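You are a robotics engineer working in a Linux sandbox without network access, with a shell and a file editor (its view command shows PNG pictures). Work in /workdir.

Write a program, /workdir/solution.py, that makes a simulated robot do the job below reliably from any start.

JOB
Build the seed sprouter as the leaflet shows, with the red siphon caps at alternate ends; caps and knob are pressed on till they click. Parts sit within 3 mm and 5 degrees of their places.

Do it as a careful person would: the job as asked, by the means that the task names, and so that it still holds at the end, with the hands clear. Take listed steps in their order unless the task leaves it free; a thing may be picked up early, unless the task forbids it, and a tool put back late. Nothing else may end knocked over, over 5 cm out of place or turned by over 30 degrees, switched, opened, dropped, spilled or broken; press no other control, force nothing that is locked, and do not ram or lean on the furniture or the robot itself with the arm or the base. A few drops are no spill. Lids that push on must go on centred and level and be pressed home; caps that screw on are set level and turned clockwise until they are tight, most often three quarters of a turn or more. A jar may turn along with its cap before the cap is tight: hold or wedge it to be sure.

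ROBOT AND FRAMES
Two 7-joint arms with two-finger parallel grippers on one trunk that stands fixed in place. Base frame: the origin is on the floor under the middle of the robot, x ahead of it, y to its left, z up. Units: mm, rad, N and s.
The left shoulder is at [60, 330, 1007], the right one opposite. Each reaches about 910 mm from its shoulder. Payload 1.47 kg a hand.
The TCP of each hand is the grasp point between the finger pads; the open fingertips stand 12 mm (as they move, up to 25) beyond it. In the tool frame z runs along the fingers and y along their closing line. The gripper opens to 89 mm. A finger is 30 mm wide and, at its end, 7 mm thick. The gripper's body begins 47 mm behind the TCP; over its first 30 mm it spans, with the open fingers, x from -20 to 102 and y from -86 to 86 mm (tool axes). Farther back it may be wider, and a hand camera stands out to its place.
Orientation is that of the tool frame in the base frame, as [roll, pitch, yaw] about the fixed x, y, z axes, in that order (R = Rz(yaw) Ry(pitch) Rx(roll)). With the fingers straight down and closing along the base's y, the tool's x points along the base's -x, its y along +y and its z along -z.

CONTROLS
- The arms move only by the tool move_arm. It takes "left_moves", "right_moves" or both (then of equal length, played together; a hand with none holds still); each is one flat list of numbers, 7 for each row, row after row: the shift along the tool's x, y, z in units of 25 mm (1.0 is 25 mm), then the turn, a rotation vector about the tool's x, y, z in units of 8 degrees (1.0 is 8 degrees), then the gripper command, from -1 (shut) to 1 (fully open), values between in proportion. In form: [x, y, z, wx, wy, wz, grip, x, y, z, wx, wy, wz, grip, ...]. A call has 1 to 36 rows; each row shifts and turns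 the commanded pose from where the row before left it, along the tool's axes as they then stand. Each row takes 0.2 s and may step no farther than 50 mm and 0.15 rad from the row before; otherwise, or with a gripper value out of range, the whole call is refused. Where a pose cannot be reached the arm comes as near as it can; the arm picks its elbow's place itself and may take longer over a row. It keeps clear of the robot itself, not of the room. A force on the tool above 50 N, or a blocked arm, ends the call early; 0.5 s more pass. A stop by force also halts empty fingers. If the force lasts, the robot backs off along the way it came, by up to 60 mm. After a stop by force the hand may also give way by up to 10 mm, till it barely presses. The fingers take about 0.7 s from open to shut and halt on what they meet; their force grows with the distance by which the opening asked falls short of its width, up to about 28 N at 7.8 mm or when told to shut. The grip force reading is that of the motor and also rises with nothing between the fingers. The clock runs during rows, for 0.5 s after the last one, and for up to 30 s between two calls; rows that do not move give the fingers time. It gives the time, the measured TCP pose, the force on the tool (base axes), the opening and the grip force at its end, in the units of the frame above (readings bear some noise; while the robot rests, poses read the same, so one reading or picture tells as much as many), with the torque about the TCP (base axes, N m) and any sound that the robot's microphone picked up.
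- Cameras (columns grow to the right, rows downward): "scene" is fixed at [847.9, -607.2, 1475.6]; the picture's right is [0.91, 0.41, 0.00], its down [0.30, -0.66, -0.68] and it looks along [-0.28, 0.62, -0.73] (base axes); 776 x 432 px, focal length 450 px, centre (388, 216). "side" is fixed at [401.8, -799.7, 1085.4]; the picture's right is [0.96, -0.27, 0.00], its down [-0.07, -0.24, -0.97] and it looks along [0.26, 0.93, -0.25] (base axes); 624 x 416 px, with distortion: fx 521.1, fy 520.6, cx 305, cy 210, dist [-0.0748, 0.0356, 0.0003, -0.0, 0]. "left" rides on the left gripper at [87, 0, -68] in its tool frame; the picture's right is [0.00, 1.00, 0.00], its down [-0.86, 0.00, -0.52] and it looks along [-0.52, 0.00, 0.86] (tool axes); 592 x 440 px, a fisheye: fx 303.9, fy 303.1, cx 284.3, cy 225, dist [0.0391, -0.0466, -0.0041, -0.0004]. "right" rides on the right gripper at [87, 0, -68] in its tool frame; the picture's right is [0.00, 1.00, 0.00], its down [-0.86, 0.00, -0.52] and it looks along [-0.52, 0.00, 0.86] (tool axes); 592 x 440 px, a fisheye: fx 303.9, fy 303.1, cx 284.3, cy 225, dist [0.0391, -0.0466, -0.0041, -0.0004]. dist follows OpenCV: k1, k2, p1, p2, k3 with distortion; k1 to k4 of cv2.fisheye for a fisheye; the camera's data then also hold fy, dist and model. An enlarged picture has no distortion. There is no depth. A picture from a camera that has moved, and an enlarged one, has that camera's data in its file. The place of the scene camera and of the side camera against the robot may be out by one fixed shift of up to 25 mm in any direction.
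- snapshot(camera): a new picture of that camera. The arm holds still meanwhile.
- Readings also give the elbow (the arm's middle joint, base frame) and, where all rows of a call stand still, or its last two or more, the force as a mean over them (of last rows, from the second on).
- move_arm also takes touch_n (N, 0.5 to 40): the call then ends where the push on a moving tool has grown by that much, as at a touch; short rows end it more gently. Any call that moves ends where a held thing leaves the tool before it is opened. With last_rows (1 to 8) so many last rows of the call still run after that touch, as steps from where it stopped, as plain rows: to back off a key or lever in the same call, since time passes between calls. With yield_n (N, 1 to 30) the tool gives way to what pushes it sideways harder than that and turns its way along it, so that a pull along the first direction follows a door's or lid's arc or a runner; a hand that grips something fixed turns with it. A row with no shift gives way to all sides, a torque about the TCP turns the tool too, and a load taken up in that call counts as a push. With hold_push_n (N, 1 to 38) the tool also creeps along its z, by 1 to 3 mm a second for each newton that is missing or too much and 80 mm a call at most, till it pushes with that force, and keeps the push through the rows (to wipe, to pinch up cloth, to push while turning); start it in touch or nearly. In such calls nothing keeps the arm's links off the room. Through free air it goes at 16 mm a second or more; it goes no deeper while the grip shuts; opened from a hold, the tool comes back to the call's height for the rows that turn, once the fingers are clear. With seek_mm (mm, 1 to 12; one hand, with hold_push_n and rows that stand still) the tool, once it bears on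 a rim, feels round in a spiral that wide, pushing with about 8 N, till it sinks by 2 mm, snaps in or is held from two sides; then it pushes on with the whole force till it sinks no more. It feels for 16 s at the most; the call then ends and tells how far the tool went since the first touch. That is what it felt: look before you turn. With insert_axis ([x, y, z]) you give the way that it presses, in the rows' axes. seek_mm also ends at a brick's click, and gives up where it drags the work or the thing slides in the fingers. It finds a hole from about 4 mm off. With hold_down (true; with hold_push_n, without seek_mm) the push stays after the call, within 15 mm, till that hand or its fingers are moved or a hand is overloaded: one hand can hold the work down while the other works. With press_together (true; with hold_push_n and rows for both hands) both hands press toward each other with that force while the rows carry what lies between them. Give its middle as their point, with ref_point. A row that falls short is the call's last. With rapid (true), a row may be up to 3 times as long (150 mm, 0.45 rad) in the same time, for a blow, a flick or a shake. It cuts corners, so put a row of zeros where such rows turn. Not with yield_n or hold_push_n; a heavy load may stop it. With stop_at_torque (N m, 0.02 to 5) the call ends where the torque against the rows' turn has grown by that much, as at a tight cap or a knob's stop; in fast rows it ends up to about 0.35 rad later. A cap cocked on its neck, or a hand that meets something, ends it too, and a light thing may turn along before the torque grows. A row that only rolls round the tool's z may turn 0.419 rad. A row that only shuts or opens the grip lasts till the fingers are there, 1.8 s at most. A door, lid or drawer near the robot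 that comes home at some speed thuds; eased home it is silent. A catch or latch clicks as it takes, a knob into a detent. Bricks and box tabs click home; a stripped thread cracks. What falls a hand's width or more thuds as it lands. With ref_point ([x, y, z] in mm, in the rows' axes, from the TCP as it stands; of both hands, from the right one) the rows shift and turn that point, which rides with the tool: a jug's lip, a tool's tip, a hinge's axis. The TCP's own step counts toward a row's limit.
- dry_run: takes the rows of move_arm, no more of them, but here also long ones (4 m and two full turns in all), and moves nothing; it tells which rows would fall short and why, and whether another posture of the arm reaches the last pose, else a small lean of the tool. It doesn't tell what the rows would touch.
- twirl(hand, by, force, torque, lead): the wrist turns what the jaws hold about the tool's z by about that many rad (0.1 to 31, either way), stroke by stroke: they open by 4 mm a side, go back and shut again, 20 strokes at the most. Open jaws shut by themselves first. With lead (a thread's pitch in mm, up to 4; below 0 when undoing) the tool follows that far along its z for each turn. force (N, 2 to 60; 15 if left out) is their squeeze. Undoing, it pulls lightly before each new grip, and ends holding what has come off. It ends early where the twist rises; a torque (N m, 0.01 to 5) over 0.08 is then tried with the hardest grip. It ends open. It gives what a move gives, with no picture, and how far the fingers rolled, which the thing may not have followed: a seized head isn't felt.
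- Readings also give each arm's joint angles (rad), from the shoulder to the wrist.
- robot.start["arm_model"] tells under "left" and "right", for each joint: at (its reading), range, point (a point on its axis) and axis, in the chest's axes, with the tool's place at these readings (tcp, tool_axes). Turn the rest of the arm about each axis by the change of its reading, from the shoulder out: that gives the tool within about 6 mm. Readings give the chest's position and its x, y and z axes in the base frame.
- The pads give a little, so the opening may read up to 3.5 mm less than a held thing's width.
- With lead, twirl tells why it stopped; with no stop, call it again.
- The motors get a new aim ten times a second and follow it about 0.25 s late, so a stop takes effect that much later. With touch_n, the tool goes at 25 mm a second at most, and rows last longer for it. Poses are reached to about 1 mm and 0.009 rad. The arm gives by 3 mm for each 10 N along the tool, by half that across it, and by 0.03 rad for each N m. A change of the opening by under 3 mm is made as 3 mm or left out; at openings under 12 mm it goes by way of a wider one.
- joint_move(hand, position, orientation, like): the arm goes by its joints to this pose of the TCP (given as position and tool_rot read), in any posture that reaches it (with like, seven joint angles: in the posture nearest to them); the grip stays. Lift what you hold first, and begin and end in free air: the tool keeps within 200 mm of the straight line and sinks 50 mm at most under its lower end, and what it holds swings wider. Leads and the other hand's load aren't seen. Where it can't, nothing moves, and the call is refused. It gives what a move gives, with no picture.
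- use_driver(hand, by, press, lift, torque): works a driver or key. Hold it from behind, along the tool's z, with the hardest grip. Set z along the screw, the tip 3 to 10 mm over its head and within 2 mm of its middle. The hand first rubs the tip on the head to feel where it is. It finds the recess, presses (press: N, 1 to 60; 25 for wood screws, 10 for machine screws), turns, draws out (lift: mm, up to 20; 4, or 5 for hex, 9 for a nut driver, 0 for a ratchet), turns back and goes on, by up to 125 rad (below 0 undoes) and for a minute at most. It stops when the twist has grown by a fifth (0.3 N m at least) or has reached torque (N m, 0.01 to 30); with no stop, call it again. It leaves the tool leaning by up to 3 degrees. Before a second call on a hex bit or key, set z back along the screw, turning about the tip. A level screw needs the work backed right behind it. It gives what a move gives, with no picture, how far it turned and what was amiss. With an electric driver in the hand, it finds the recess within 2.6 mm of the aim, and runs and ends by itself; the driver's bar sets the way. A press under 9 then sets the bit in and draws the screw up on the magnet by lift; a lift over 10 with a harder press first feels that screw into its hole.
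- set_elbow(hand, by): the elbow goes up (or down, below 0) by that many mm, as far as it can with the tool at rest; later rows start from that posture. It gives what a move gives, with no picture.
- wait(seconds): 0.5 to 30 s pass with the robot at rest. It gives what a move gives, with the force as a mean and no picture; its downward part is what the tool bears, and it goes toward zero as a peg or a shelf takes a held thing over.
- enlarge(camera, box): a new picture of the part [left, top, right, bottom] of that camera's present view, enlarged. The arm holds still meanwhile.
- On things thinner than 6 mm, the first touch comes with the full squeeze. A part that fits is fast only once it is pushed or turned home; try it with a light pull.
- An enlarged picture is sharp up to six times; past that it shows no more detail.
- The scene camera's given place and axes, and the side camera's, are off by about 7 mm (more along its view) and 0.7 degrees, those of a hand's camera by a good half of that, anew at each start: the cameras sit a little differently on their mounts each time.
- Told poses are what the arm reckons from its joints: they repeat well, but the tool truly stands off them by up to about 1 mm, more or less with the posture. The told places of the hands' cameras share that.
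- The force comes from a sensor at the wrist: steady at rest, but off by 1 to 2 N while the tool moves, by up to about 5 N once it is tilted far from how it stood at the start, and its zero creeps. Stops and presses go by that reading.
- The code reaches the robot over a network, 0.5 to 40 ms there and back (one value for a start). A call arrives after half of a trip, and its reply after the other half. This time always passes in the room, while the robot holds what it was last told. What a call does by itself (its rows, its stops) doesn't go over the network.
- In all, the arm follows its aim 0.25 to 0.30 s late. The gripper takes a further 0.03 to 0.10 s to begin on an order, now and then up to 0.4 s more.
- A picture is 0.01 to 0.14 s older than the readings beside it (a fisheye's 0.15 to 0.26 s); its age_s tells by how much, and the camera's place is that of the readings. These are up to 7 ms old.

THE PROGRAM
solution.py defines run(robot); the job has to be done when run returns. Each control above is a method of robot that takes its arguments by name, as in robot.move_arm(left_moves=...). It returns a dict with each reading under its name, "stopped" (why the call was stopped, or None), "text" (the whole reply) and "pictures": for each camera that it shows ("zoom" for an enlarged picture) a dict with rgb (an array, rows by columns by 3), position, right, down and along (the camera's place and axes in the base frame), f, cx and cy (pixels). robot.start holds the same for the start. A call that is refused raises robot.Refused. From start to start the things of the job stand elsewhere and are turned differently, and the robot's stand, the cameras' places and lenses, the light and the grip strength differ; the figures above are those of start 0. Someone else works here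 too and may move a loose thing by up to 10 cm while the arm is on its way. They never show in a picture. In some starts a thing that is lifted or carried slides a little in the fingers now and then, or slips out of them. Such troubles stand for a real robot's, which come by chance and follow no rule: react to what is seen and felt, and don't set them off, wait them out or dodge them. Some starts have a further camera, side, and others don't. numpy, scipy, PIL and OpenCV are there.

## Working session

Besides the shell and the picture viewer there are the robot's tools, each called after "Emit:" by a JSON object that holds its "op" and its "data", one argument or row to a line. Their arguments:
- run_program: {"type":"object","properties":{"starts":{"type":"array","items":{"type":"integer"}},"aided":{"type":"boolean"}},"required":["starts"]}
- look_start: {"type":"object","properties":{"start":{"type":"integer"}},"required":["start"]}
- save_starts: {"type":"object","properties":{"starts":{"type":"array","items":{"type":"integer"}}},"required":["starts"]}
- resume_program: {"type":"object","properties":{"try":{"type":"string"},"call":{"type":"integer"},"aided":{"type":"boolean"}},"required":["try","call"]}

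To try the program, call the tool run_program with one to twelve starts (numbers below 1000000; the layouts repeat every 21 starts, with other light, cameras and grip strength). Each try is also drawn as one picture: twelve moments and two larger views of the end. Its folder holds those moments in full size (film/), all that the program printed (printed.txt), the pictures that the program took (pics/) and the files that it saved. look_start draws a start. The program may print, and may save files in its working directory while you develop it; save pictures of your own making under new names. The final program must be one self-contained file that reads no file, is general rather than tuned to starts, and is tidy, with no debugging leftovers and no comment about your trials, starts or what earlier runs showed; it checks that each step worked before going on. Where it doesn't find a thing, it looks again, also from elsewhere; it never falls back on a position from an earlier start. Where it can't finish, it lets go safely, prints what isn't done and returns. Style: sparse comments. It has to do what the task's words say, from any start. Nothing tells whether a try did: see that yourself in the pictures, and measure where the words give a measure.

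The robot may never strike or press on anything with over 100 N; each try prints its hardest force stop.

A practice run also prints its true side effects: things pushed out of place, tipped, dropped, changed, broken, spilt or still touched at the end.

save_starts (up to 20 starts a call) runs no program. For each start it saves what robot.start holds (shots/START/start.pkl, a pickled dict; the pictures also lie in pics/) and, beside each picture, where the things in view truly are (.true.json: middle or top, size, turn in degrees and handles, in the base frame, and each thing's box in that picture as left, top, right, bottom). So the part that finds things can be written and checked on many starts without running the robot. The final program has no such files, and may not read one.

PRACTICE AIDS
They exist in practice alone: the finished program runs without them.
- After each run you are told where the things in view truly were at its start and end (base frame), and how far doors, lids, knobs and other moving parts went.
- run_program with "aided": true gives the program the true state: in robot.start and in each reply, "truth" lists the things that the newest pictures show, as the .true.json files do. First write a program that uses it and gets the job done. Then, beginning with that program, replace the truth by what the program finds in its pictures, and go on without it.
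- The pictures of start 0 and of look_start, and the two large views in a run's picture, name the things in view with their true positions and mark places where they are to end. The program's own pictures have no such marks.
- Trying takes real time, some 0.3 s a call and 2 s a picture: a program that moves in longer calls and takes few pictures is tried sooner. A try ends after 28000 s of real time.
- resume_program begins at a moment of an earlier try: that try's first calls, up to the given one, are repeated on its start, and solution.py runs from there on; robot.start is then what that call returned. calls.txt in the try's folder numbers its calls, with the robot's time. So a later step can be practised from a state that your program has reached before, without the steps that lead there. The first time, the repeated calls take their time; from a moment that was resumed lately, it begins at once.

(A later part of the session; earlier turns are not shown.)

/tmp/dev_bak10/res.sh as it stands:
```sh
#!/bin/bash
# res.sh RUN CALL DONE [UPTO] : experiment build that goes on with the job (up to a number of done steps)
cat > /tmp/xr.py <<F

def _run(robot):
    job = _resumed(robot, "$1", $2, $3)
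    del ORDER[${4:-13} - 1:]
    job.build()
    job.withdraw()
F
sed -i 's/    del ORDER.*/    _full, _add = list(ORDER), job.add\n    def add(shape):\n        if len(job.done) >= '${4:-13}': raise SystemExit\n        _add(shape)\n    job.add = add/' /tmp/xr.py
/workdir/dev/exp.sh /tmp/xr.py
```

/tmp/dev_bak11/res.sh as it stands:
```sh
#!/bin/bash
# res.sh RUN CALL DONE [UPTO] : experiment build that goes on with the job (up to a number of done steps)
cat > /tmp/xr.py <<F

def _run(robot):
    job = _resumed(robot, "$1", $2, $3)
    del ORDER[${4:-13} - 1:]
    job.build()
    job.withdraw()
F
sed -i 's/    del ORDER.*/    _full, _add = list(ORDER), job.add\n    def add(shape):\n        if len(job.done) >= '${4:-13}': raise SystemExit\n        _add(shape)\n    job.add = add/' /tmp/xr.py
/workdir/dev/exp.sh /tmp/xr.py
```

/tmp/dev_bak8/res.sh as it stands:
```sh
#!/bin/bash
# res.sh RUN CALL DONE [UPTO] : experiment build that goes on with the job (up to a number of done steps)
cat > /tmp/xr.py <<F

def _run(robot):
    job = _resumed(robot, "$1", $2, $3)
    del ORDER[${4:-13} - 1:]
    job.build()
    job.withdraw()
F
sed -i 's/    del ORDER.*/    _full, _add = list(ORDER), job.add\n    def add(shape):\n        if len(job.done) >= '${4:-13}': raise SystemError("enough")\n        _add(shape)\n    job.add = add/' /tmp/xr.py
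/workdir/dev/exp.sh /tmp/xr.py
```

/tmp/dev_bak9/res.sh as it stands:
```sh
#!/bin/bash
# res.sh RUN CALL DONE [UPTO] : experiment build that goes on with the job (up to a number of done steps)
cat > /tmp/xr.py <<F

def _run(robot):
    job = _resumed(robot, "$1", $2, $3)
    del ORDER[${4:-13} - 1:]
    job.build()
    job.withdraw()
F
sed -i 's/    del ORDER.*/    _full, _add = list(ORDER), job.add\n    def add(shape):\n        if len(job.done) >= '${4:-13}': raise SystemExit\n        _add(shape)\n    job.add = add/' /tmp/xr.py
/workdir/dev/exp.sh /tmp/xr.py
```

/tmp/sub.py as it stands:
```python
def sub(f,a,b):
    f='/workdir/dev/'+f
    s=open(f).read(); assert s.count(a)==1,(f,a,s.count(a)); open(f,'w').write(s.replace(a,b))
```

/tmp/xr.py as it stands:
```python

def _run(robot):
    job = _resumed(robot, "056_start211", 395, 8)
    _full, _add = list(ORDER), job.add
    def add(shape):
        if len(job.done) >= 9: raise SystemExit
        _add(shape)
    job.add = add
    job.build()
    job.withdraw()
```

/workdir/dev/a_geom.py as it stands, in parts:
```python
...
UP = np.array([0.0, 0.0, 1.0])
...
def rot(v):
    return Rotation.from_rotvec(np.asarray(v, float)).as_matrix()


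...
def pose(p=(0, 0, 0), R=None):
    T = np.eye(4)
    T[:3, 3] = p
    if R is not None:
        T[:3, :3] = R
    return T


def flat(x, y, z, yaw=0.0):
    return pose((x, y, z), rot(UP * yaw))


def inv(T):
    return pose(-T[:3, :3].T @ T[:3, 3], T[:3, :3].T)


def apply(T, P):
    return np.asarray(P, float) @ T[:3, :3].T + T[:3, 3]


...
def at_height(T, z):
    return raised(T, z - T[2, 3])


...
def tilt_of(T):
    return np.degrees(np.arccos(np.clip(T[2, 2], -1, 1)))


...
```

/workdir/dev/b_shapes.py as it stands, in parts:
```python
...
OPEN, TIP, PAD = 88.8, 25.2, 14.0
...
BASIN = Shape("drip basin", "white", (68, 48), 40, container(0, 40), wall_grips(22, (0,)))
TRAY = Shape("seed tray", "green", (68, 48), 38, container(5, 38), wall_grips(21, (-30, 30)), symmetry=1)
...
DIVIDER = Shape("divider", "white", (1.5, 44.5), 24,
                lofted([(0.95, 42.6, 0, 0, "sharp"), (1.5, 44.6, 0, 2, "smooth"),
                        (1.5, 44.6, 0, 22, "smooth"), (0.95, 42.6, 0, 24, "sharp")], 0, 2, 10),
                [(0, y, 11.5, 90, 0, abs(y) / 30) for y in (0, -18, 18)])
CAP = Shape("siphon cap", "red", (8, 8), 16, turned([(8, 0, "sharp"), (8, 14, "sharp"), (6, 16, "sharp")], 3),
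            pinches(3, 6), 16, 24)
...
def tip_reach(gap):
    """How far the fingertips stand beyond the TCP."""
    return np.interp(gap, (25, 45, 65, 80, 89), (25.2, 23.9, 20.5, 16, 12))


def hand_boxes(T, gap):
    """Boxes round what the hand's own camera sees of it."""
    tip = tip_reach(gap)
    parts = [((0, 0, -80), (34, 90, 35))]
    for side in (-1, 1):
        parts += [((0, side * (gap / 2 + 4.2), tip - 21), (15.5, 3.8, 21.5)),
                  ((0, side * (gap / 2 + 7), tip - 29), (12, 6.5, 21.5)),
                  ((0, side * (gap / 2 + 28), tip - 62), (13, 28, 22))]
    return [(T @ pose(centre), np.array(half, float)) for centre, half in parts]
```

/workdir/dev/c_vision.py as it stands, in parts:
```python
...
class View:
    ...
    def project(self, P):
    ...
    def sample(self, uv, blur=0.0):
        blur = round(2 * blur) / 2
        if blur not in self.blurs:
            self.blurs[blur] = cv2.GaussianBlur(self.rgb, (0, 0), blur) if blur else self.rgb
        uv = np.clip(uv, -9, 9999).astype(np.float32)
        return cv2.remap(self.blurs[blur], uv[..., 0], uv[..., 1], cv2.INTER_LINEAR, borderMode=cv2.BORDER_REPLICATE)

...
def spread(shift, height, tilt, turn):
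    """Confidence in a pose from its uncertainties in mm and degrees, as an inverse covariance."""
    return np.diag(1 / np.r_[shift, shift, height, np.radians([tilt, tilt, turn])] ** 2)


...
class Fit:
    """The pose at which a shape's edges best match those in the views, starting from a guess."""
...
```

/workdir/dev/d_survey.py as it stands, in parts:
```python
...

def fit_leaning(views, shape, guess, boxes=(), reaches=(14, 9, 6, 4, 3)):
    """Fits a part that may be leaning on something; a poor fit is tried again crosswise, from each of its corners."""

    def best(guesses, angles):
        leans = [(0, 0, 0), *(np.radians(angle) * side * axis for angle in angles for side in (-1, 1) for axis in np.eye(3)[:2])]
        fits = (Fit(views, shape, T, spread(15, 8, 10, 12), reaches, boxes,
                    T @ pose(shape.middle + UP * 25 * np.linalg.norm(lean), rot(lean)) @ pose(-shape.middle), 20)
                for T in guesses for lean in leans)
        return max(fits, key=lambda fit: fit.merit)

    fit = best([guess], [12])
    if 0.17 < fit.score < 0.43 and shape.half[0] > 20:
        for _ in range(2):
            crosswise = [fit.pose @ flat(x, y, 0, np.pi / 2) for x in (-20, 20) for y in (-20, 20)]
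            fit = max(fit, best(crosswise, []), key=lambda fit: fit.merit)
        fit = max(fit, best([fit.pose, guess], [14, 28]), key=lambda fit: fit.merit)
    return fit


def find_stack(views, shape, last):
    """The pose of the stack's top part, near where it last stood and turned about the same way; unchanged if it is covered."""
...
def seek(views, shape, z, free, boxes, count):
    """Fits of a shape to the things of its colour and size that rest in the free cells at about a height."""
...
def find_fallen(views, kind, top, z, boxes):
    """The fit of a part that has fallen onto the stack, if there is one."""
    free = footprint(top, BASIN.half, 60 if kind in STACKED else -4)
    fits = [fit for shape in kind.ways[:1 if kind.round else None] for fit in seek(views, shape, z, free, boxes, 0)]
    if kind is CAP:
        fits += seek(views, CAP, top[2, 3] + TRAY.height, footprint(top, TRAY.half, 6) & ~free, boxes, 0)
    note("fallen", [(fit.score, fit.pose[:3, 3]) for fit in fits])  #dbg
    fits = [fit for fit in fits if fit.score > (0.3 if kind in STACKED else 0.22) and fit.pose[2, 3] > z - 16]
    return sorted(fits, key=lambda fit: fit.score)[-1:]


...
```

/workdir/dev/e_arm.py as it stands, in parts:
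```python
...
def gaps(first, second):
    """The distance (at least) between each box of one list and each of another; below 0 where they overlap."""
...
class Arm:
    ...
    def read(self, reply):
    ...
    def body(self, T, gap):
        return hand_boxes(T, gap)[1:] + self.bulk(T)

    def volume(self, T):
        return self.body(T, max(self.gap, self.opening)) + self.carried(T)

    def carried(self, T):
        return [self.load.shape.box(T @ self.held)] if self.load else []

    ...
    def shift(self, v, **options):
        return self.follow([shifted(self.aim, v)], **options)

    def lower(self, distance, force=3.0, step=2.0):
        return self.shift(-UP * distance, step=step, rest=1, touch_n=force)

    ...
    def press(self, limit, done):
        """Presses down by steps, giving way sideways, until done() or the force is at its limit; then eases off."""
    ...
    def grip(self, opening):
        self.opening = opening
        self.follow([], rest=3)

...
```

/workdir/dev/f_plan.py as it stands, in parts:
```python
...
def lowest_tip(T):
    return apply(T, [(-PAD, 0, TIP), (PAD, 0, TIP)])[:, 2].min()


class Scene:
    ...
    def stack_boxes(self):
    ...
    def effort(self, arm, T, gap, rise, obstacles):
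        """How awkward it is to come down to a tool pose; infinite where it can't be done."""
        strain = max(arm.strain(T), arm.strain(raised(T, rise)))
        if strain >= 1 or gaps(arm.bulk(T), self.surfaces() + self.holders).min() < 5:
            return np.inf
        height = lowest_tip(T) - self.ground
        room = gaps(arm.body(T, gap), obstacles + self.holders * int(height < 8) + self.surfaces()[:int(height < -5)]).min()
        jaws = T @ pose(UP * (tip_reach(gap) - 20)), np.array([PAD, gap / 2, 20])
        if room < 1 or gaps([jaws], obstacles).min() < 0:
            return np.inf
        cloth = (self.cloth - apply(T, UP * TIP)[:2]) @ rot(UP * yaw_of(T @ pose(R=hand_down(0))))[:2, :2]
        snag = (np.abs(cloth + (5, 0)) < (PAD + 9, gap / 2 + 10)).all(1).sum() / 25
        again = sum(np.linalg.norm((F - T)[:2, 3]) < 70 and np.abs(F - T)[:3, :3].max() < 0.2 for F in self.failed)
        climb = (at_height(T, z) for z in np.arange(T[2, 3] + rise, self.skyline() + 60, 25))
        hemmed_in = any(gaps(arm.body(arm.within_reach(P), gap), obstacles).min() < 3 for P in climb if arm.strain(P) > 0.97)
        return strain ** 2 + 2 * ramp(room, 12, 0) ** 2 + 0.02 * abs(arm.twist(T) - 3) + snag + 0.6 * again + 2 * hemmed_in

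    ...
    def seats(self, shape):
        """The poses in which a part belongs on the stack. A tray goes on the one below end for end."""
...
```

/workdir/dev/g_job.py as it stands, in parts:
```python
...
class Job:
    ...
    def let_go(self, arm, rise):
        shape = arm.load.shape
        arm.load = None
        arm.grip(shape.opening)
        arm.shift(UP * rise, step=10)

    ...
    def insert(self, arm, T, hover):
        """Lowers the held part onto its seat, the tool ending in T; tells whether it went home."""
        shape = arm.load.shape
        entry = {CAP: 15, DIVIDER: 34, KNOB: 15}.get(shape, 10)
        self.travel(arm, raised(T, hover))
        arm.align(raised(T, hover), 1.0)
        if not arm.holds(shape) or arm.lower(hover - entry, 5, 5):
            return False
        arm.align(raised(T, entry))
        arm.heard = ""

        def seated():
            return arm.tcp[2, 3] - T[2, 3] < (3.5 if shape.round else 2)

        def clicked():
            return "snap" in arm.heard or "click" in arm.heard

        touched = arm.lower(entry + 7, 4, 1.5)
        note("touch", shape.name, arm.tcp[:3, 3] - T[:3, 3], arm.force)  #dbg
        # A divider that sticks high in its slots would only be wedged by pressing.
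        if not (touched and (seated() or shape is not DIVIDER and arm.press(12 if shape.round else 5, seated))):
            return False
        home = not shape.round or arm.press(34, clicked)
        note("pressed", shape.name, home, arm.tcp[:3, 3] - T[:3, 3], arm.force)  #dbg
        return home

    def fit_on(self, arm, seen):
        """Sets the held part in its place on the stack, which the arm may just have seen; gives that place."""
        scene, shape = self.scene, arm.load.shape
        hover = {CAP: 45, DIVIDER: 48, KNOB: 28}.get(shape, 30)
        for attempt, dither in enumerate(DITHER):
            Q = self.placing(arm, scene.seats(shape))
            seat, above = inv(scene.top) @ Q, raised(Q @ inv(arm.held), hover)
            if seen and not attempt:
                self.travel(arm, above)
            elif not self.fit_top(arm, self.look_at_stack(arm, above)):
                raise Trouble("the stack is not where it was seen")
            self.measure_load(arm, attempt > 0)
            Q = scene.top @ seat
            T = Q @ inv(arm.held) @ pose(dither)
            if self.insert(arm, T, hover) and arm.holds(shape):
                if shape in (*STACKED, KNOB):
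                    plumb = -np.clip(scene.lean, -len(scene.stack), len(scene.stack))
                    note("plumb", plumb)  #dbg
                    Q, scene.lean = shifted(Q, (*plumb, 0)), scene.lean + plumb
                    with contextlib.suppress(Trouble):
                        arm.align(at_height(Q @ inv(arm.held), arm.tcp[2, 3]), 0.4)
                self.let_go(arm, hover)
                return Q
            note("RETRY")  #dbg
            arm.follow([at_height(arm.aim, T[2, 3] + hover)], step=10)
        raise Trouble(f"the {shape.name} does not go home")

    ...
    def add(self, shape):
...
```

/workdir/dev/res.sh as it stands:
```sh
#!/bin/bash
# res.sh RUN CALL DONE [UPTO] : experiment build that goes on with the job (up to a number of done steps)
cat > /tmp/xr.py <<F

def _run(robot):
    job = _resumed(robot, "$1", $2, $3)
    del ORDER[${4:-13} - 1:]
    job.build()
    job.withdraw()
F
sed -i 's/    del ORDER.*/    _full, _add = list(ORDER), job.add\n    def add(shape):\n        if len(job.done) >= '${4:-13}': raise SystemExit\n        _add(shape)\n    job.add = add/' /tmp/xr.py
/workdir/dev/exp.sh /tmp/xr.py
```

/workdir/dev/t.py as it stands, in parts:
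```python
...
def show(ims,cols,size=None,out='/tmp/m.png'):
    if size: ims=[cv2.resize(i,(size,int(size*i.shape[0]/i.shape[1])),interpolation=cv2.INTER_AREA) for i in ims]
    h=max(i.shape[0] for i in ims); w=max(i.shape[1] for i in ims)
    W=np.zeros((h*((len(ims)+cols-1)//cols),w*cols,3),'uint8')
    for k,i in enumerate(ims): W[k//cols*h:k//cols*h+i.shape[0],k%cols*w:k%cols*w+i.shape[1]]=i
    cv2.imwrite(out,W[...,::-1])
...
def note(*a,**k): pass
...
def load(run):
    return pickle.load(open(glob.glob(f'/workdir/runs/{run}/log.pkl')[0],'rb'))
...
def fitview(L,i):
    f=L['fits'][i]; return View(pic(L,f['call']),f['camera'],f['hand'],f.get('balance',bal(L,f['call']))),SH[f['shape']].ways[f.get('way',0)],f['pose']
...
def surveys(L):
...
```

```bash
cd /workdir; cat /tmp/sub.py; cat dev/exp.sh; cat > /tmp/p.py <<'E'
exec(open('/tmp/sub.py').read())
sub('b_shapes.py','''def hand_boxes(T, gap):''','''def jaws(T, gap):
    """The box that the pads sweep as they shut."""
    return T @ pose(UP * (TIP - 20)), np.array([PAD, gap / 2, 20])


def hand_boxes(T, gap):''')
sub('f_plan.py','''        jaws = T @ pose(UP * (tip_reach(gap) - 20)), np.array([PAD, gap / 2, 20])
        if room < 1 or gaps([jaws], obstacles).min() < 0:''','''        if room < 1 or gaps([jaws(T, gap)], obstacles).min() < 0:''')
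sub('e_arm.py','''        return self.body(T, max(self.gap, self.opening)) + self.carried(T)''','''        gap = max(self.gap, self.opening)
        return self.body(T, gap) + (self.carried(T) or [jaws(T, gap)])''')
sub('g_job.py','''            return arm.tcp[2, 3] - T[2, 3] < (3.5 if shape.round else 2)
''','''            return arm.tcp[2, 3] - T[2, 3] < (3.5 if shape.round else 12 if shape is DIVIDER else 2)
''')
sub('g_job.py','''        # A divider that sticks high in its slots would only be wedged by pressing.
        if not (touched and (seated() or shape is not DIVIDER and arm.press(12 if shape.round else 5, seated))):''',
'''        if not (touched and (seated() or shape is not DIVIDER and arm.press(12 if shape.round else 5, seated))):''')
sub('g_job.py','''                self.let_go(arm, hover)
                return Q
''','''                stuck = shape is DIVIDER and arm.tcp[2, 3] > T[2, 3] + 1
                self.let_go(arm, hover)
                if stuck:
                    self.tamp(arm, Q)
                return Q
''')
sub('g_job.py','''    def fit_on(self, arm, seen):''','''    def tamp(self, arm, seat):
        """Presses on the middle of a divider that sticks askew in its slots, so that it can right itself."""
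        arm.grip(0)
        arm.shift((seat[:3, 3] - apply(arm.aim, UP * TIP)) * (1, 1, 0))
        arm.lower(lowest_tip(arm.aim) - seat[2, 3] - DIVIDER.height + 8, 12)
        note("tamped", lowest_tip(arm.tcp) - seat[2, 3] - DIVIDER.height, arm.force)  #dbg
        arm.shift(UP * 35, step=10)

    def fit_on(self, arm, seen):''')
sub('d_survey.py','''    if kind is CAP:
        fits += seek(''','''    if kind is DIVIDER:
        propped = [leaned(DIVIDER, at_height(fit.pose, z), (angle, 0, 0), 40)
                   for fit in fits if fit.shape is DIVIDER for angle in np.radians([-22, 22])]
        fits += [Fit(views, DIVIDER, T, spread(6, 4, 4, 5), (8, 6, 4, 3), boxes) for T in propped]
    if kind is CAP:
        fits += seek(''')
sub('d_survey.py','''        fits = (Fit(views, shape, T, spread(15, 8, 10, 12), reaches, boxes,
                    T @ pose(shape.middle + UP * 25 * np.linalg.norm(lean), rot(lean)) @ pose(-shape.middle), 20)
                for T in guesses for lean in leans)''','''        fits = (Fit(views, shape, T, spread(15, 8, 10, 12), reaches, boxes, leaned(shape, T, lean, 25), 20)
                for T in guesses for lean in leans)''')
sub('d_survey.py','''def fit_leaning(''','''def leaned(shape, T, lean, lever):
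    """The pose of a part that is tipped by a rotation vector about a point that far from its middle."""
    return T @ pose(shape.middle + UP * lever * np.linalg.norm(lean), rot(lean)) @ pose(-shape.middle)


def fit_leaning(''')
E
python3 /tmp/p.py
cat > /tmp/q.py <<'E'
exec(open('/workdir/dev/t.py').read())
L=load('058_start221')
arms,S=surveys(L)
sc=Scene(); sc.stack=[BASIN,TRAY,TRAY]; sc.top=flat(578,-98,824,np.pi/2); sc.board=flat(673,0,740)
for call,V,truth in S[1:4]:
    sc.top=find_stack(V,TRAY,sc.top)
    for f in find_fallen(V,DIVIDER,sc.top,sc.seats(DIVIDER)[0][2,3],sc.stack_boxes()[1:]):
        print(call,round(f.score,2),round(f.merit,1),f.count,f.shape is DIVIDER,apply(f.pose,f.shape.middle),round(tilt_of(f.pose)))
E
python3 /tmp/q.py
```

```text
def sub(f,a,b):
    f='/workdir/dev/'+f
    s=open(f).read(); assert s.count(a)==1,(f,a,s.count(a)); open(f,'w').write(s.replace(a,b))
#!/bin/bash
# exp.sh file : solution.py with _run replaced by the one in file
cd /workdir; cat dev/[a-h]_*.py dev/tracer.py $1 > solution.py; python3 -m py_compile solution.py
206 0.39 226.9 310 True [ 582.64 -101.12  857.01] 23
253 0.39 228.4 307 True [ 581.97 -101.15  856.9 ] 23
351 0.43 240.9 290 False [ 579.58 -115.26  848.45] 18
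```

```bash
cd /workdir; sed -n 208,214p runs/058_start221/notes.txt | cut -c1-150; dev/res.sh 058_start221 181 5 7
```

```text
177 gripped 2.90 [0.2 -0.2 0.2] [-0.9 -0.1 1.2 -0.2 0.1 0.0]
178 move right [729.8 -140.3 818.7] [-0.5 -0.3 1.0 -0.2 0.1 0.0] [0.0 -0.1 0.0] 2.90  {}
179 DROP divider 7 [572.5 -96.8 915.2]
180 move right [572.5 -96.8 940.2] [0.5 0.2 -0.1 0.0 0.0 0.0] [0.1 -0.1 0.1] 10.10  {}
181 move right [572.5 -96.8 940.2] [0.5 0.2 -0.1 0.0 0.0 0.0] [0.1 0.0 0.1] 0.00  {}
181 TROUBLE dropped divider
182 move right [572.5 -96.8 980.2] [0.3 0.0 -0.4 0.0 0.0 0.0] [0.1 0.0 0.3] 0.00  {}
```

Emit:
{"op": "resume_program", "data": {
  "try": "058_start221",
  "call": 181,
  "aided": true
}}

```text
start 221: the program ran to its end; ended at 441 s after 79 calls; force stops 0; side effects: none; picture: runs/059_start221/film.png
truly, at the start (base frame, mm): drip basin middle [649.0, 225.0, 776.0], turned 1.0 degrees; seed tray middle [740.0, 388.0, 775.0], turned -90.0 degrees; divider middle [734.0, -50.0, 768.0], turned -90.0 degrees; seed tray middle [577.0, 361.0, 775.0], turned 92.0 degrees; divider middle [734.0, -95.0, 768.0], turned -90.0 degrees; seed tray middle [808.0, 562.0, 775.0], turned -105.0 degrees; divider middle [734.0, -140.0, 768.0], turned -90.0 degrees; water tank middle [596.0, 574.0, 775.0], turned 151.0 degrees; sprouter lid middle [734.0, 52.0, 765.0], turned -90.0 degrees; siphon cap middle [555.0, 175.0, 764.0], turned -99.0 degrees; siphon cap middle [636.0, 28.0, 764.0], turned 90.0 degrees; siphon cap middle [569.0, 12.0, 764.0], turned 150.0 degrees; lid knob middle [568.0, -55.0, 767.0], turned 34.0 degrees; sprouter board middle [674.0, 220.0, 752.0], turned -90.0 degrees
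truly, at the end (base frame, mm): drip basin middle [580.0, -98.0, 776.0], turned -90.0 degrees; seed tray middle [579.0, -98.0, 843.0], turned -90.0 degrees; divider middle [734.0, -50.0, 768.0], turned -90.0 degrees; seed tray middle [579.0, -98.0, 810.0], turned 90.0 degrees; divider middle [580.0, -98.0, 809.0], turned -90.0 degrees; seed tray middle [808.0, 562.0, 775.0], turned -105.0 degrees; divider middle [579.0, -97.0, 842.0], turned -90.0 degrees; water tank middle [596.0, 574.0, 775.0], turned 151.0 degrees; sprouter lid middle [734.0, 52.0, 765.0], turned -90.0 degrees; siphon cap middle [555.0, 175.0, 764.0], turned -99.0 degrees; siphon cap middle [579.0, -142.0, 838.0], turned 105.0 degrees; siphon cap middle [579.0, -54.0, 805.0], turned 165.0 degrees; lid knob middle [590.0, 102.0, 767.0], turned 19.0 degrees; checked napkin middle [720.0, -292.0, 761.0], its own corners [[727.0, -246.0, 741.0], [617.0, -270.0, 742.0], [745.0, -299.0, 780.0], [809.0, -346.0, 741.0]], 27% lying open; sprouter board middle [674.0, 220.0, 752.0], turned -90.0 degrees
truly, parts that move: door lever turns from 0 (shut) to 40 (open) degrees: -0 at the start, -0 to -0 on the way, -0 at the end
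enough
calls 79 pictures 23 cpu 20
```

```bash
cd /workdir; dev/res.sh 058_start221 85 2 9; cat >> /tmp/xr.py <<'E'

_ml, _errs = Job.measure_load, [5, -7, 9, -4]
def _wrong(self, arm, suspicious=False):
    _ml(self, arm, suspicious)
    if arm.load.shape is DIVIDER and _errs and not suspicious:
        arm.held = arm.held @ pose(DIVIDER.middle, rot((np.radians(_errs.pop(0)), 0, 0))) @ pose(-DIVIDER.middle)
Job.measure_load = _wrong
E
dev/exp.sh /tmp/xr.py
```

```text
(no output)
```

Emit:
{"op": "resume_program", "data": {
  "try": "058_start221",
  "call": 85,
  "aided": true
}}

```text
start 221: the program ran to its end; ended at 1572 s after 944 calls; force stops 0; side effects: none; picture: runs/060_start221/film.png
truly, at the start (base frame, mm): drip basin middle [649.0, 225.0, 776.0], turned 1.0 degrees; seed tray middle [740.0, 388.0, 775.0], turned -90.0 degrees; divider middle [734.0, -50.0, 768.0], turned -90.0 degrees; seed tray middle [577.0, 361.0, 775.0], turned 92.0 degrees; divider middle [734.0, -95.0, 768.0], turned -90.0 degrees; seed tray middle [808.0, 562.0, 775.0], turned -105.0 degrees; divider middle [734.0, -140.0, 768.0], turned -90.0 degrees; water tank middle [596.0, 574.0, 775.0], turned 151.0 degrees; sprouter lid middle [734.0, 52.0, 765.0], turned -90.0 degrees; siphon cap middle [555.0, 175.0, 764.0], turned -99.0 degrees; siphon cap middle [636.0, 28.0, 764.0], turned 90.0 degrees; siphon cap middle [569.0, 12.0, 764.0], turned 150.0 degrees; lid knob middle [568.0, -55.0, 767.0], turned 34.0 degrees; sprouter board middle [674.0, 220.0, 752.0], turned -90.0 degrees
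truly, at the end (base frame, mm): drip basin middle [582.0, -98.0, 776.0], turned -90.0 degrees; seed tray middle [551.0, -99.0, 847.0], turned -88.0 degrees; divider middle [734.0, -50.0, 768.0], turned -90.0 degrees; seed tray middle [582.0, -98.0, 810.0], turned 91.0 degrees; divider middle [582.0, -98.0, 809.0], turned -90.0 degrees; seed tray middle [554.0, -99.0, 880.0], turned 92.0 degrees; divider middle [551.0, -99.0, 846.0], turned -88.0 degrees; water tank middle [596.0, 574.0, 775.0], turned 151.0 degrees; sprouter lid middle [734.0, 52.0, 765.0], turned -90.0 degrees; siphon cap middle [555.0, 175.0, 764.0], turned -99.0 degrees; siphon cap middle [552.0, -143.0, 842.0], turned 106.0 degrees; siphon cap middle [581.0, -54.0, 805.0], turned 166.0 degrees; lid knob middle [591.0, 102.0, 767.0], turned 19.0 degrees; sprouter board middle [674.0, 220.0, 752.0], turned -90.0 degrees
truly, parts that move: door lever turns from 0 (shut) to 40 (open) degrees: -0 at the start, -0 to -0 on the way, -0 at the end
trouble: the seed tray is not where it was seen
trouble: the seed tray does not go home
trouble: the seed tray does not stay in its place
trouble: the seed tray does not go home
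trouble: the seed tray does not stay in its place
trouble: the seed tray does not stay in its place
trouble: the seed tray is not where it was seen
trouble: the seed tray does not go home
trouble: the seed tray is not where it was seen
Stopped, as the seed tray is not where it was seen. Not fitted: seed tray, divider, siphon cap, water tank, lid, knob.
calls 944 pictures 215 cpu 123
```

```bash
cd /workdir; grep -E "TROUBLE|take |RETRY|SLID|pressed|touch |check|tamped" runs/060_start221/notes.txt | cut -c1-150
```

```text
31 take divider right 7.81 [729.6 -94.5 793.3]
43 touch divider [0.4 0.2 1.4] [0.2 0.1 0.9]
43 pressed divider True [0.4 0.2 1.4] [0.2 0.1 0.9]
48 tamped -2.88 [-2.0 -1.3 7.9]
51 check divider 0.35 30 [0.4 -0.3 -0.4 0.1 0.0 -0.0] <5>
53 take siphon cap right 0.05 [569.1 11.9 784.5]
69 touch siphon cap [-0.2 -0.3 1.1] [0.0 -0.1 0.3]
75 pressed siphon cap True [-0.1 0.4 -0.2] [0.0 -0.1 0.2]
79 check siphon cap 0.80 25 [-0.0 -0.1 0.4 0.1 0.0 -0.0] <12>
84 take seed tray left 0.21 [693.6 416.8 803.1]
97 touch seed tray [0.3 -0.6 0.3] [0.4 -0.2 0.4]
97 pressed seed tray True [0.3 -0.6 0.3] [0.4 -0.2 0.4]
103 check seed tray 0.71 137 [-0.9 -0.4 0.4 0.0 0.2 0.2] <18>
106 take divider right 8.01 [729.9 -139.7 793.7]
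123 touch divider [0.2 -0.5 13.9] [0.2 -0.1 0.2]
123 RETRY
127 SLID
134 touch divider [-0.0 -0.1 4.0] [-0.1 -0.3 1.1]
134 pressed divider True [-0.0 -0.1 4.0] [-0.1 -0.3 1.1]
139 tamped 0.41 [0.2 0.0 1.8]
142 check divider 0.41 50 [-0.8 1.1 0.0 -0.1 0.7 0.2] <27>
144 take siphon cap right 0.17 [635.8 28.3 783.8]
161 touch siphon cap [0.5 0.5 1.5] [0.1 0.0 1.3]
166 pressed siphon cap True [0.7 0.1 -0.3] [-0.4 -0.3 2.7]
170 check siphon cap 0.52 34 [1.0 -0.5 0.3 0.2 1.0 -0.1] <34>
176 take seed tray left 15.96 [753.3 536.1 805.1]
189 touch seed tray [-0.3 0.2 3.3] [0.5 -0.2 1.3]
193 pressed seed tray True [-0.1 0.5 1.6] [0.6 -0.3 2.7]
200 check seed tray 0.70 132 [0.6 0.5 4.1 3.4 -0.2 -0.4] <40>
202 check seed tray 0.65 130 [0.8 0.8 3.8 3.3 -0.1 -0.3] <41>
207 take seed tray right 3.27 [576.8 -164.0 905.1]
210 TROUBLE the seed tray is not where it was seen
231 take seed tray right 3.29 [576.8 -30.9 905.4]
248 touch seed tray [-0.4 0.3 4.7] [0.2 0.0 1.1]
254 RETRY
265 touch seed tray [0.4 -0.1 4.6] [0.1 0.0 1.3]
271 RETRY
279 touch seed tray [0.2 0.3 5.2] [0.4 0.2 1.3]
284 RETRY
292 touch seed tray [0.4 0.5 5.2] [0.1 0.2 1.1]
298 RETRY
306 touch seed tray [0.5 0.3 5.2] [0.1 0.4 1.3]
312 RETRY
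320 touch seed tray [0.2 0.3 5.1] [0.2 0.4 1.4]
326 RETRY
327 TROUBLE the seed tray does not go home
350 take seed tray left 3.41 [524.8 -69.6 909.1]
364 touch seed tray [-0.0 -0.3 6.6] [0.9 0.0 1.4]
371 RETRY
375 SLID
382 touch seed tray [0.7 -0.0 0.3] [0.9 0.2 1.2]
382 pressed seed tray True [0.7 -0.0 0.3] [0.9 0.2 1.2]
388 check seed tray 0.70 156 [0.8 2.2 -1.2 3.8 -0.1 -0.3] <75>
390 check seed tray 0.70 160 [1.4 1.9 -1.9 3.6 -0.3 -0.1] <76>
394 take seed tray left 0.29 [525.6 -71.4 905.9]
404 SLID
408 touch seed tray [0.5 0.2 1.9] [0.8 -0.2 1.2]
408 pressed seed tray True [0.5 0.2 1.9] [0.8 -0.2 1.2]
414 check seed tray 0.68 157 [1.4 2.0 -0.8 3.6 -0.2 -0.5] <83>
416 check seed tray 0.69 160 [1.5 1.6 0.0 3.5 -0.3 -0.4] <84>
416 TROUBLE the seed tray does not stay in its place
437 take seed tray right 3.31 [526.8 -72.2 908.2]
451 touch seed tray [0.8 0.2 1.7] [0.5 0.1 1.5]
451 pressed seed tray True [0.8 0.2 1.7] [0.5 0.1 1.5]
457 check seed tray 0.65 160 [0.0 2.4 1.6 3.3 0.3 -1.4] <91>
459 check seed tray 0.66 165 [-0.4 2.6 1.4 3.3 0.3 -1.4] <92>
463 take seed tray right 0.87 [527.3 -69.6 906.0]
480 touch seed tray [0.7 -0.2 2.9] [0.3 0.3 1.1]
486 RETRY
495 touch seed tray [0.3 0.5 2.8] [0.7 0.1 1.1]
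501 RETRY
510 touch seed tray [0.3 0.3 3.5] [0.4 0.3 1.0]
516 RETRY
525 touch seed tray [-0.5 0.4 3.2] [0.3 0.3 0.8]
531 RETRY
540 touch seed tray [0.0 0.3 3.1] [0.3 0.7 0.7]
546 RETRY
554 touch seed tray [0.0 0.2 3.1] [0.3 0.5 0.6]
559 RETRY
560 TROUBLE the seed tray does not go home
584 take seed tray right 3.95 [612.0 -67.4 902.3]
601 touch seed tray [0.2 0.7 2.2] [0.1 0.6 1.6]
604 pressed seed tray True [0.1 0.5 1.9] [0.0 0.6 2.1]
611 check seed tray 0.64 150 [0.5 1.8 2.6 4.0 0.2 -0.2] <120>
613 check seed tray 0.66 152 [-0.0 1.8 1.9 3.9 0.2 -0.2] <121>
617 take seed tray right 1.08 [611.2 -67.3 904.7]
634 touch seed tray [-0.1 -0.2 3.8] [0.4 0.6 1.6]
640 pressed seed tray True [-0.4 -0.1 2.5] [0.8 0.0 3.3]
647 check seed tray 0.67 150 [-0.8 1.9 4.2 3.9 0.3 -0.0] <128>
649 check seed tray 0.69 152 [-0.7 1.7 3.8 3.9 0.1 -0.1] <129>
649 TROUBLE the seed tray does not stay in its place
670 take seed tray right 3.88 [610.8 -126.3 902.6]
680 SLID
683 touch seed tray [-0.1 0.5 2.6] [-0.3 0.1 1.2]
687 pressed seed tray True [0.2 0.3 1.9] [0.1 0.3 2.1]
694 check seed tray 0.52 150 [1.3 3.0 1.1 4.0 -0.1 0.3] <136>
696 check seed tray 0.56 153 [1.4 2.8 -0.2 3.7 -0.1 0.2] <137>
700 take seed tray right 1.10 [609.1 -127.0 905.0]
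713 touch seed tray [-0.4 0.2 1.3] [0.2 0.4 1.7]
713 pressed seed tray True [-0.4 0.2 1.3] [0.2 0.4 1.7]
720 check seed tray 0.54 150 [2.0 1.6 -2.1 3.8 -0.1 0.8] <144>
722 check seed tray 0.54 153 [2.9 1.5 -3.0 3.5 -0.1 0.8] <145>
722 TROUBLE the seed tray does not stay in its place
742 take seed tray right 20.08 [572.1 -164.2 908.1]
745 TROUBLE the seed tray is not where it was seen
765 take seed tray left 15.91 [516.7 -122.3 911.6]
776 SLID
781 touch seed tray [0.5 -0.5 5.9] [1.0 -0.1 1.2]
788 RETRY
798 touch seed tray [0.2 -0.1 4.4] [1.1 0.0 0.9]
803 RETRY
811 touch seed tray [0.3 -0.5 2.9] [0.8 0.1 1.0]
817 RETRY
826 touch seed tray [-0.0 -1.0 4.6] [1.0 0.0 1.4]
833 RETRY
842 touch seed tray [0.1 -0.9 4.0] [0.5 0.2 1.0]
848 RETRY
859 touch seed tray [0.2 -0.4 4.1] [0.5 -0.1 0.8]
865 RETRY
866 TROUBLE the seed tray does not go home
892 take seed tray left 0.00 [583.9 241.0 802.3]
905 touch seed tray [-0.1 -0.4 3.9] [0.6 0.0 0.8]
911 RETRY
918 touch seed tray [0.0 -0.4 6.1] [0.4 0.0 1.1]
923 RETRY
932 touch seed tray [0.1 -0.5 -0.7] [0.9 -0.3 0.8]
932 pressed seed tray True [0.1 -0.5 -0.7] [0.9 -0.3 0.8]
938 check seed tray 0.68 156 [-0.4 -3.0 -2.1 4.2 -0.6 -0.8] <181>
940 check seed tray 0.70 162 [0.4 -3.4 -2.1 4.2 -0.7 -0.7] <182>
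943 TROUBLE the seed tray is not where it was seen
```

```bash
cd /workdir; cat > /tmp/q.py <<'E'
exec(open('/workdir/dev/t.py').read())
L=load('060_start221')
last={}
for k in range(95,205):
    c=L['calls'][k]
    cur=[(t['name'][:6],t['centre'],t['yaw'],t['tilt']) for t in c[2].get('truth',[]) if 828<t['centre'][2]<885 and abs(t['centre'][1]+98)<70 and t['centre'][0]<640]
    if cur and cur!=last: print(k+1,cur); last=cur
E
python3 /tmp/q.py | cut -c1-260 | tail -42; sed -n '/^119 /,/^142 /p' runs/060_start221/notes.txt | cut -c1-170
```

```text
96 [('seed t', [580.0, -97.0, 853.0], -90.0, 0)]
97 [('seed t', [580.0, -97.0, 843.0], -90.0, 0)]
98 [('seed t', [579.0, -97.0, 843.0], -90.0, 0)]
99 [('seed t', [578.0, -96.0, 843.0], -90.0, 0)]
119 [('seed t', [578.0, -96.0, 843.0], -90.0, 0), ('divide', [579.0, -96.0, 877.0], -90.0, 7)]
120 [('seed t', [578.0, -96.0, 843.0], -90.0, 0), ('divide', [578.0, -96.0, 877.0], -90.0, 7)]
121 [('seed t', [578.0, -96.0, 843.0], -90.0, 0), ('divide', [579.0, -95.0, 878.0], -89.0, 7)]
122 [('seed t', [578.0, -96.0, 843.0], -90.0, 0), ('divide', [578.0, -96.0, 878.0], -90.0, 7)]
123 [('seed t', [578.0, -96.0, 843.0], -90.0, 0), ('divide', [579.0, -96.0, 857.0], -90.0, 7)]
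124 [('seed t', [574.0, -97.0, 846.0], -90.0, 3)]
130 [('seed t', [574.0, -97.0, 846.0], -90.0, 3), ('divide', [575.0, -96.0, 877.0], -90.0, 1)]
131 [('seed t', [574.0, -97.0, 846.0], -90.0, 3), ('divide', [575.0, -97.0, 877.0], -90.0, 0)]
132 [('seed t', [574.0, -97.0, 846.0], -90.0, 3), ('divide', [575.0, -96.0, 877.0], -90.0, 1)]
133 [('seed t', [574.0, -97.0, 846.0], -90.0, 3), ('divide', [574.0, -97.0, 877.0], -90.0, 0)]
134 [('seed t', [574.0, -96.0, 846.0], -90.0, 3), ('divide', [574.0, -97.0, 847.0], -90.0, 0)]
135 [('seed t', [574.0, -96.0, 846.0], -90.0, 3), ('divide', [575.0, -97.0, 845.0], -90.0, 3)]
139 [('seed t', [574.0, -96.0, 846.0], -90.0, 3), ('divide', [575.0, -96.0, 845.0], -90.0, 4)]
140 [('seed t', [574.0, -96.0, 846.0], -90.0, 3), ('divide', [575.0, -97.0, 845.0], -90.0, 3)]
158 [('seed t', [574.0, -96.0, 846.0], -90.0, 3), ('divide', [575.0, -97.0, 845.0], -90.0, 3), ('siphon', [574.0, -141.0, 856.0], 105.0, 0)]
159 [('seed t', [574.0, -96.0, 846.0], -90.0, 3), ('divide', [575.0, -97.0, 845.0], -90.0, 3), ('siphon', [572.0, -140.0, 856.0], 105.0, 0)]
160 [('seed t', [574.0, -96.0, 846.0], -90.0, 3), ('divide', [575.0, -97.0, 845.0], -90.0, 3), ('siphon', [573.0, -140.0, 856.0], 104.0, 1)]
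161 [('seed t', [574.0, -96.0, 846.0], -90.0, 3), ('divide', [575.0, -96.0, 845.0], -90.0, 3), ('siphon', [574.0, -140.0, 842.0], 104.0, 1)]
163 [('seed t', [574.0, -96.0, 846.0], -90.0, 3), ('divide', [575.0, -96.0, 845.0], -90.0, 3), ('siphon', [574.0, -140.0, 842.0], 104.0, 0)]
164 [('seed t', [574.0, -96.0, 846.0], -90.0, 3), ('divide', [575.0, -96.0, 845.0], -90.0, 3), ('siphon', [574.0, -140.0, 841.0], 104.0, 0)]
165 [('seed t', [574.0, -96.0, 846.0], -90.0, 3), ('divide', [575.0, -96.0, 844.0], -90.0, 3), ('siphon', [574.0, -140.0, 841.0], 104.0, 0)]
166 [('seed t', [575.0, -96.0, 846.0], -90.0, 3), ('divide', [575.0, -96.0, 845.0], -90.0, 3), ('siphon', [574.0, -140.0, 841.0], 104.0, 1)]
167 [('seed t', [575.0, -96.0, 846.0], -90.0, 3), ('divide', [575.0, -96.0, 845.0], -90.0, 3), ('siphon', [574.0, -140.0, 841.0], 104.0, 3)]
188 [('seed t', [573.0, -96.0, 846.0], -89.0, 3), ('divide', [574.0, -97.0, 845.0], -89.0, 3), ('siphon', [573.0, -140.0, 841.0], 105.0, 3)]
189 [('seed t', [571.0, -97.0, 846.0], -90.0, 3), ('seed t', [572.0, -96.0, 880.0], 90.0, 2), ('divide', [571.0, -97.0, 845.0], -90.0, 3), ('siphon', [571.0, -141.0, 841.0], 105.0, 3)]
190 [('seed t', [570.0, -97.0, 846.0], -90.0, 2), ('seed t', [571.0, -96.0, 880.0], 90.0, 2), ('divide', [571.0, -97.0, 845.0], -90.0, 2), ('siphon', [570.0, -141.0, 842.0], 105.0, 2)]
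191 [('seed t', [570.0, -96.0, 846.0], -90.0, 3), ('seed t', [571.0, -96.0, 880.0], 90.0, 3), ('divide', [571.0, -97.0, 845.0], -90.0, 3), ('siphon', [570.0, -140.0, 841.0], 105.0, 3)]
192 [('seed t', [570.0, -96.0, 846.0], -90.0, 3), ('seed t', [571.0, -96.0, 879.0], 90.0, 3), ('divide', [571.0, -97.0, 845.0], -90.0, 3), ('siphon', [570.0, -140.0, 841.0], 104.0, 3)]
193 [('seed t', [570.0, -96.0, 846.0], -90.0, 3), ('seed t', [571.0, -95.0, 879.0], 90.0, 3), ('divide', [570.0, -97.0, 845.0], -90.0, 3), ('siphon', [570.0, -140.0, 841.0], 104.0, 3)]
194 [('seed t', [571.0, -97.0, 846.0], -90.0, 3), ('seed t', [573.0, -97.0, 879.0], 90.0, 3), ('divide', [571.0, -97.0, 845.0], -90.0, 3), ('siphon', [571.0, -141.0, 841.0], 104.0, 3)]
195 [('seed t', [571.0, -97.0, 846.0], -90.0, 3), ('seed t', [574.0, -97.0, 879.0], 90.0, 3), ('divide', [572.0, -97.0, 845.0], -90.0, 3), ('siphon', [571.0, -141.0, 841.0], 104.0, 3)]
196 [('seed t', [573.0, -97.0, 846.0], -90.0, 3), ('seed t', [576.0, -98.0, 880.0], 90.0, 2), ('divide', [574.0, -98.0, 845.0], -90.0, 3), ('siphon', [573.0, -141.0, 841.0], 104.0, 3)]
197 [('seed t', [573.0, -97.0, 846.0], -90.0, 3), ('seed t', [576.0, -98.0, 879.0], 90.0, 3), ('divide', [574.0, -98.0, 845.0], -90.0, 3), ('siphon', [573.0, -141.0, 841.0], 104.0, 3)]
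119 move right [576.4 -97.1 902.9] [1.4 -0.5 -0.6 0.1 -0.1 0.1] [0.1 -0.1 0.2] 2.90  {touch_n: 5}
120 move right [576.1 -96.4 903.2] [0.7 -0.6 -0.5 0.1 -0.2 0.2] [0.2 -0.1 0.1] 2.90  {}
121 move right [576.8 -96.6 903.2] [1.6 -1.3 -0.6 -0.1 0.1 -0.2] [0.1 0.0 0.2] 2.90  {}
122 move right [576.0 -97.2 903.2] [1.3 -1.0 -0.8 -0.1 -0.0 -0.1] [0.0 0.0 0.1] 2.90  {}
123 move right [576.0 -97.2 862.2] [1.7 -0.8 0.1 -0.1 0.0 -0.1] [0.2 -0.1 0.2] 2.90 stopped in row 17 (right hand): the force on the tool changed by as mu {touch_n: 4}
123 touch divider [0.2 -0.5 13.9] [0.2 -0.1 0.2]
123 RETRY
124 move right [576.0 -97.2 917.8] [1.3 -1.0 -0.3 -0.1 -0.1 -0.1] [-0.1 -0.1 -0.1] 2.90  {}
125 move right [577.5 -95.9 917.8] [1.7 -0.7 -0.1 0.0 -0.1 0.1] [-0.2 -0.2 0.1] 2.90  {}
126 stack seed tray 0.41 148 [574.6 -96.4 824.2] [0.4 -3.6 0.6 -0.4 0.1 -0.2] <24>
127 load divider 0.38 31.11 42 2.90 [0.5 -0.0 0.1 0.2 0.1 -0.0] <25>
127 load divider 0.46 38.07 43 2.90 [1.5 -0.1 -1.0 0.3 -7.3 0.1] <26>
127 SLID
128 move right [570.3 -96.4 916.9] [1.6 -0.4 0.3 0.2 -0.1 -0.1] [-0.1 -0.2 0.2] 2.90  {}
129 move right [568.7 -96.7 917.0] [1.9 -0.5 0.2 0.4 -0.1 -0.3] [-0.2 -0.2 0.2] 2.90  {}
130 move right [568.7 -96.7 903.0] [1.1 -1.2 0.3 0.1 0.2 -0.2] [-0.1 0.0 0.2] 2.90  {touch_n: 5}
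131 move right [569.1 -97.6 903.1] [1.2 -0.5 0.4 0.3 -0.0 0.2] [-0.2 -0.1 0.4] 2.90  {}
132 move right [569.1 -96.8 903.1] [1.8 -0.5 0.5 0.3 0.2 0.1] [-0.2 -0.2 0.3] 2.90  {}
133 move right [568.5 -96.9 903.2] [1.2 -0.3 0.1 0.0 -0.3 -0.0] [0.0 -0.1 0.2] 2.90  {}
134 move right [568.5 -96.9 862.2] [1.8 -0.4 0.3 0.0 -0.3 -0.0] [-0.1 -0.3 1.1] 2.90 stopped in row 25 (right hand): the force on the tool changed by as mu {touch_n: 4}
134 touch divider [-0.0 -0.1 4.0] [-0.1 -0.3 1.1]
134 pressed divider True [-0.0 -0.1 4.0] [-0.1 -0.3 1.1]
135 move right [568.5 -96.9 872.9] [1.8 -0.4 0.3 0.0 -0.3 -0.0] [0.1 -0.1 0.4] 14.80  {}
136 move right [568.5 -96.9 920.9] [1.8 -0.8 0.6 0.2 -0.2 -0.0] [-0.2 0.0 0.3] 14.80  {}
137 move right [568.5 -96.9 920.9] [1.8 -0.8 0.6 0.2 -0.2 -0.0] [-0.1 0.0 0.4] 0.00  {}
138 move right [571.0 -96.2 920.9] [2.0 -0.3 0.5 0.2 -0.2 -0.0] [-0.2 0.0 0.4] 0.00  {}
139 move right [571.0 -96.2 874.5] [2.1 -1.2 0.3 0.2 -0.2 -0.0] [0.2 0.0 1.8] 0.00 stopped in row 25 (right hand): the force on the tool changed by as mu {touch_n: 12}
139 tamped 0.41 [0.2 0.0 1.8]
140 move right [571.0 -96.2 917.9] [1.9 -0.9 1.2 0.2 -0.2 -0.0] [-0.1 0.0 0.5] 0.00  {}
141 move right [531.0 -96.3 937.9] [2.2 -0.4 1.1 0.2 -0.2 -0.0] [0.0 -0.3 0.3] 0.00  {}
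142 check divider 0.41 50 [-0.8 1.1 0.0 -0.1 0.7 0.2] <27>
```

```bash
cd /workdir; grep -B1 -H "RETRY" runs/0[2-5]*/notes.txt | grep -v RETRY | grep -v '^--' | awk -F'[-:]' '{print $1}' | uniq -c | tr '\n' ' '; echo; python3 - <<'E'
import glob
for f in sorted(glob.glob('/workdir/runs/0[2-5]*/notes.txt')):
    last=None; out=[]
    for l in open(f):
        w=l.split()
        if len(w)>2 and w[1] in('touch',): last=l.strip()[:48]
        if 'RETRY' in l: out.append(last); last=None
    if out: print(f.split('/')[3],out[:3])
E
cat > /tmp/q.py <<'E'
exec(open('/workdir/dev/t.py').read())
L=load('056_start204')
seen=set()
for k,c in enumerate(L['calls']):
    for t in c[2].get('truth',[]):
        if t['name']=='divider' and t['centre'][2]>800 and c[0]=='snapshot':
            key=(tuple(t['centre']),t['tilt'],tuple(t['foot_top_z']))
            if key not in seen: seen.add(key); print(k,key)
E
python3 /tmp/q.py | head -12
```

```text
      1 runs/020_start1/notes.txt       2 runs/020_start101/notes.txt       1 runs/020_start103/notes.txt       1 runs/023_start109/notes.txt       1 runs/023_start111/notes.txt       5 runs/023_start6/notes.txt       3 runs/024_start111/notes.txt       1 runs/027_start123/notes.txt       1 runs/029_start148/notes.txt       1 runs/029_start150/notes.txt       1 runs/032_start166/notes.txt       2 runs/041_start177/notes.txt       1 runs/049_start181/notes.txt       1 runs/049_start183/notes.txt       1 runs/055_start192/notes.txt       1 runs/055_start195/notes.txt       1 runs/056_start210/notes.txt       2 runs/058_start219/notes.txt       6 runs/058_start221/notes.txt       1 runs/058_start223/notes.txt 
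020_start1 ['318 touch water tank [0.3 -0.7 0.2] [-0.7 0.3 1.']
020_start101 ['438 touch knob [-0.1 -0.1 4.3] [0.5 -0.2 0.7]', '455 touch knob [0.6 0.7 4.2] [0.8 0.1 0.4]']
020_start103 ['436 touch knob [0.0 -0.0 3.9] [0.6 -0.4 0.4]']
023_start109 ['224 touch seed tray [0.2 0.2 5.6] [0.3 0.1 0.7]']
023_start111 ['289 touch seed tray [0.4 0.1 4.1] [0.3 1.0 0.2]']
023_start6 ['152 touch divider [-0.6 0.3 16.2] [-0.3 0.1 -1.2', '165 touch divider [0.1 0.4 15.2] [0.3 -0.3 -1.0]', '180 touch divider [-0.4 0.3 17.4] [0.4 -0.2 -0.7']
024_start111 ['152 touch siphon cap [-0.1 0.2 7.0] [-0.8 -0.1 0', '276 touch divider [-0.4 0.5 4.3] [-0.2 -0.4 0.4]', '289 touch divider [0.1 -0.1 2.8] [0.8 -0.2 0.4]']
027_start123 ['301 touch seed tray [0.2 0.5 2.5] [0.5 -0.3 0.7]']
029_start148 ['258 touch siphon cap [0.1 -0.0 13.8] [0.1 -0.1 0']
029_start150 ['84 touch divider [0.2 0.4 -1.5] [-0.5 0.3 3.5]']
032_start166 ['149 touch divider [0.5 0.5 2.8] [0.1 0.3 1.2]']
041_start177 ['180 touch divider [0.3 -0.2 -2.0] [-0.3 -0.2 3.9', '338 touch water tank [0.5 -0.4 4.9] [0.7 -0.4 0.']
049_start181 ['356 touch divider [0.3 -0.0 -3.7] [0.5 1.0 1.7]']
049_start183 ['241 touch siphon cap [0.2 -0.2 1.0] [-0.1 0.0 0.']
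055_start192 ['318 touch water tank [0.4 0.4 3.1] [0.0 0.2 0.5]']
055_start195 ['289 touch seed tray [0.7 -0.0 3.2] [-0.2 0.0 0.2']
056_start210 ['204 touch divider [-0.2 -0.1 15.1] [0.2 0.2 0.6]']
058_start219 ['292 touch divider [0.1 -0.3 3.6] [-1.0 0.2 0.7]', '303 touch divider [0.2 -0.1 7.4] [-0.2 0.3 -0.1]']
058_start221 ['275 touch divider [0.5 0.6 30.1] [-0.2 -0.3 1.4]', '283 touch divider [0.1 0.3 30.1] [-0.6 0.0 1.3]', '291 touch divider [0.3 0.2 30.7] [-0.3 -0.1 1.4]']
058_start223 ['226 touch divider [0.4 -0.2 2.0] [0.0 0.1 1.0]']
207 ((579.0, -40.0, 809.0), 0, (797.0, 821.0))
290 ((579.0, -41.0, 842.0), 0, (830.0, 854.0))
327 ((579.0, -40.0, 842.0), 0, (830.0, 854.0))
327 ((579.0, -34.0, 893.0), 11, (875.0, 912.0))
```

```bash
cd /workdir; cat > /tmp/q.py <<'E'
exec(open('/workdir/dev/t.py').read())
L=load('058_start219')
ims=[]
idx=[i for i,f in enumerate(L['fits']) if f['shape']=='seed tray' and ('check' in f['line'] or 'refit' in f['line'])][:12]
for i in idx:
    v,sh,T=fitview(L,i)
    eye=apply(inv(T),v.eye)
    y=-44.8*np.sign(eye[1])
    xs,zs=np.meshgrid(np.arange(-15,15,.1),np.arange(40,5,-.1))
    im=v.sample(v.project(apply(T,np.dstack([xs,xs*0+y*41.5/44.8,zs]))))
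    im=(255*(im/np.percentile(im,99.5)).clip(0,1)**.8).astype('uint8')
    for z in range(0,35,5):
        r=int((40-7.4-z)*10)
        if 0<=r<im.shape[0]: im[r,::6]=(255,0,255); cv2.putText(im,str(z),(2,r-2),0,.4,(255,255,0),1)
    cv2.putText(im,str(eye.round()),(40,14),0,.45,(255,255,0),1)
    ims.append(im)
show(ims,6)
E
python3 /tmp/q.py
```

```text
(no output)
```

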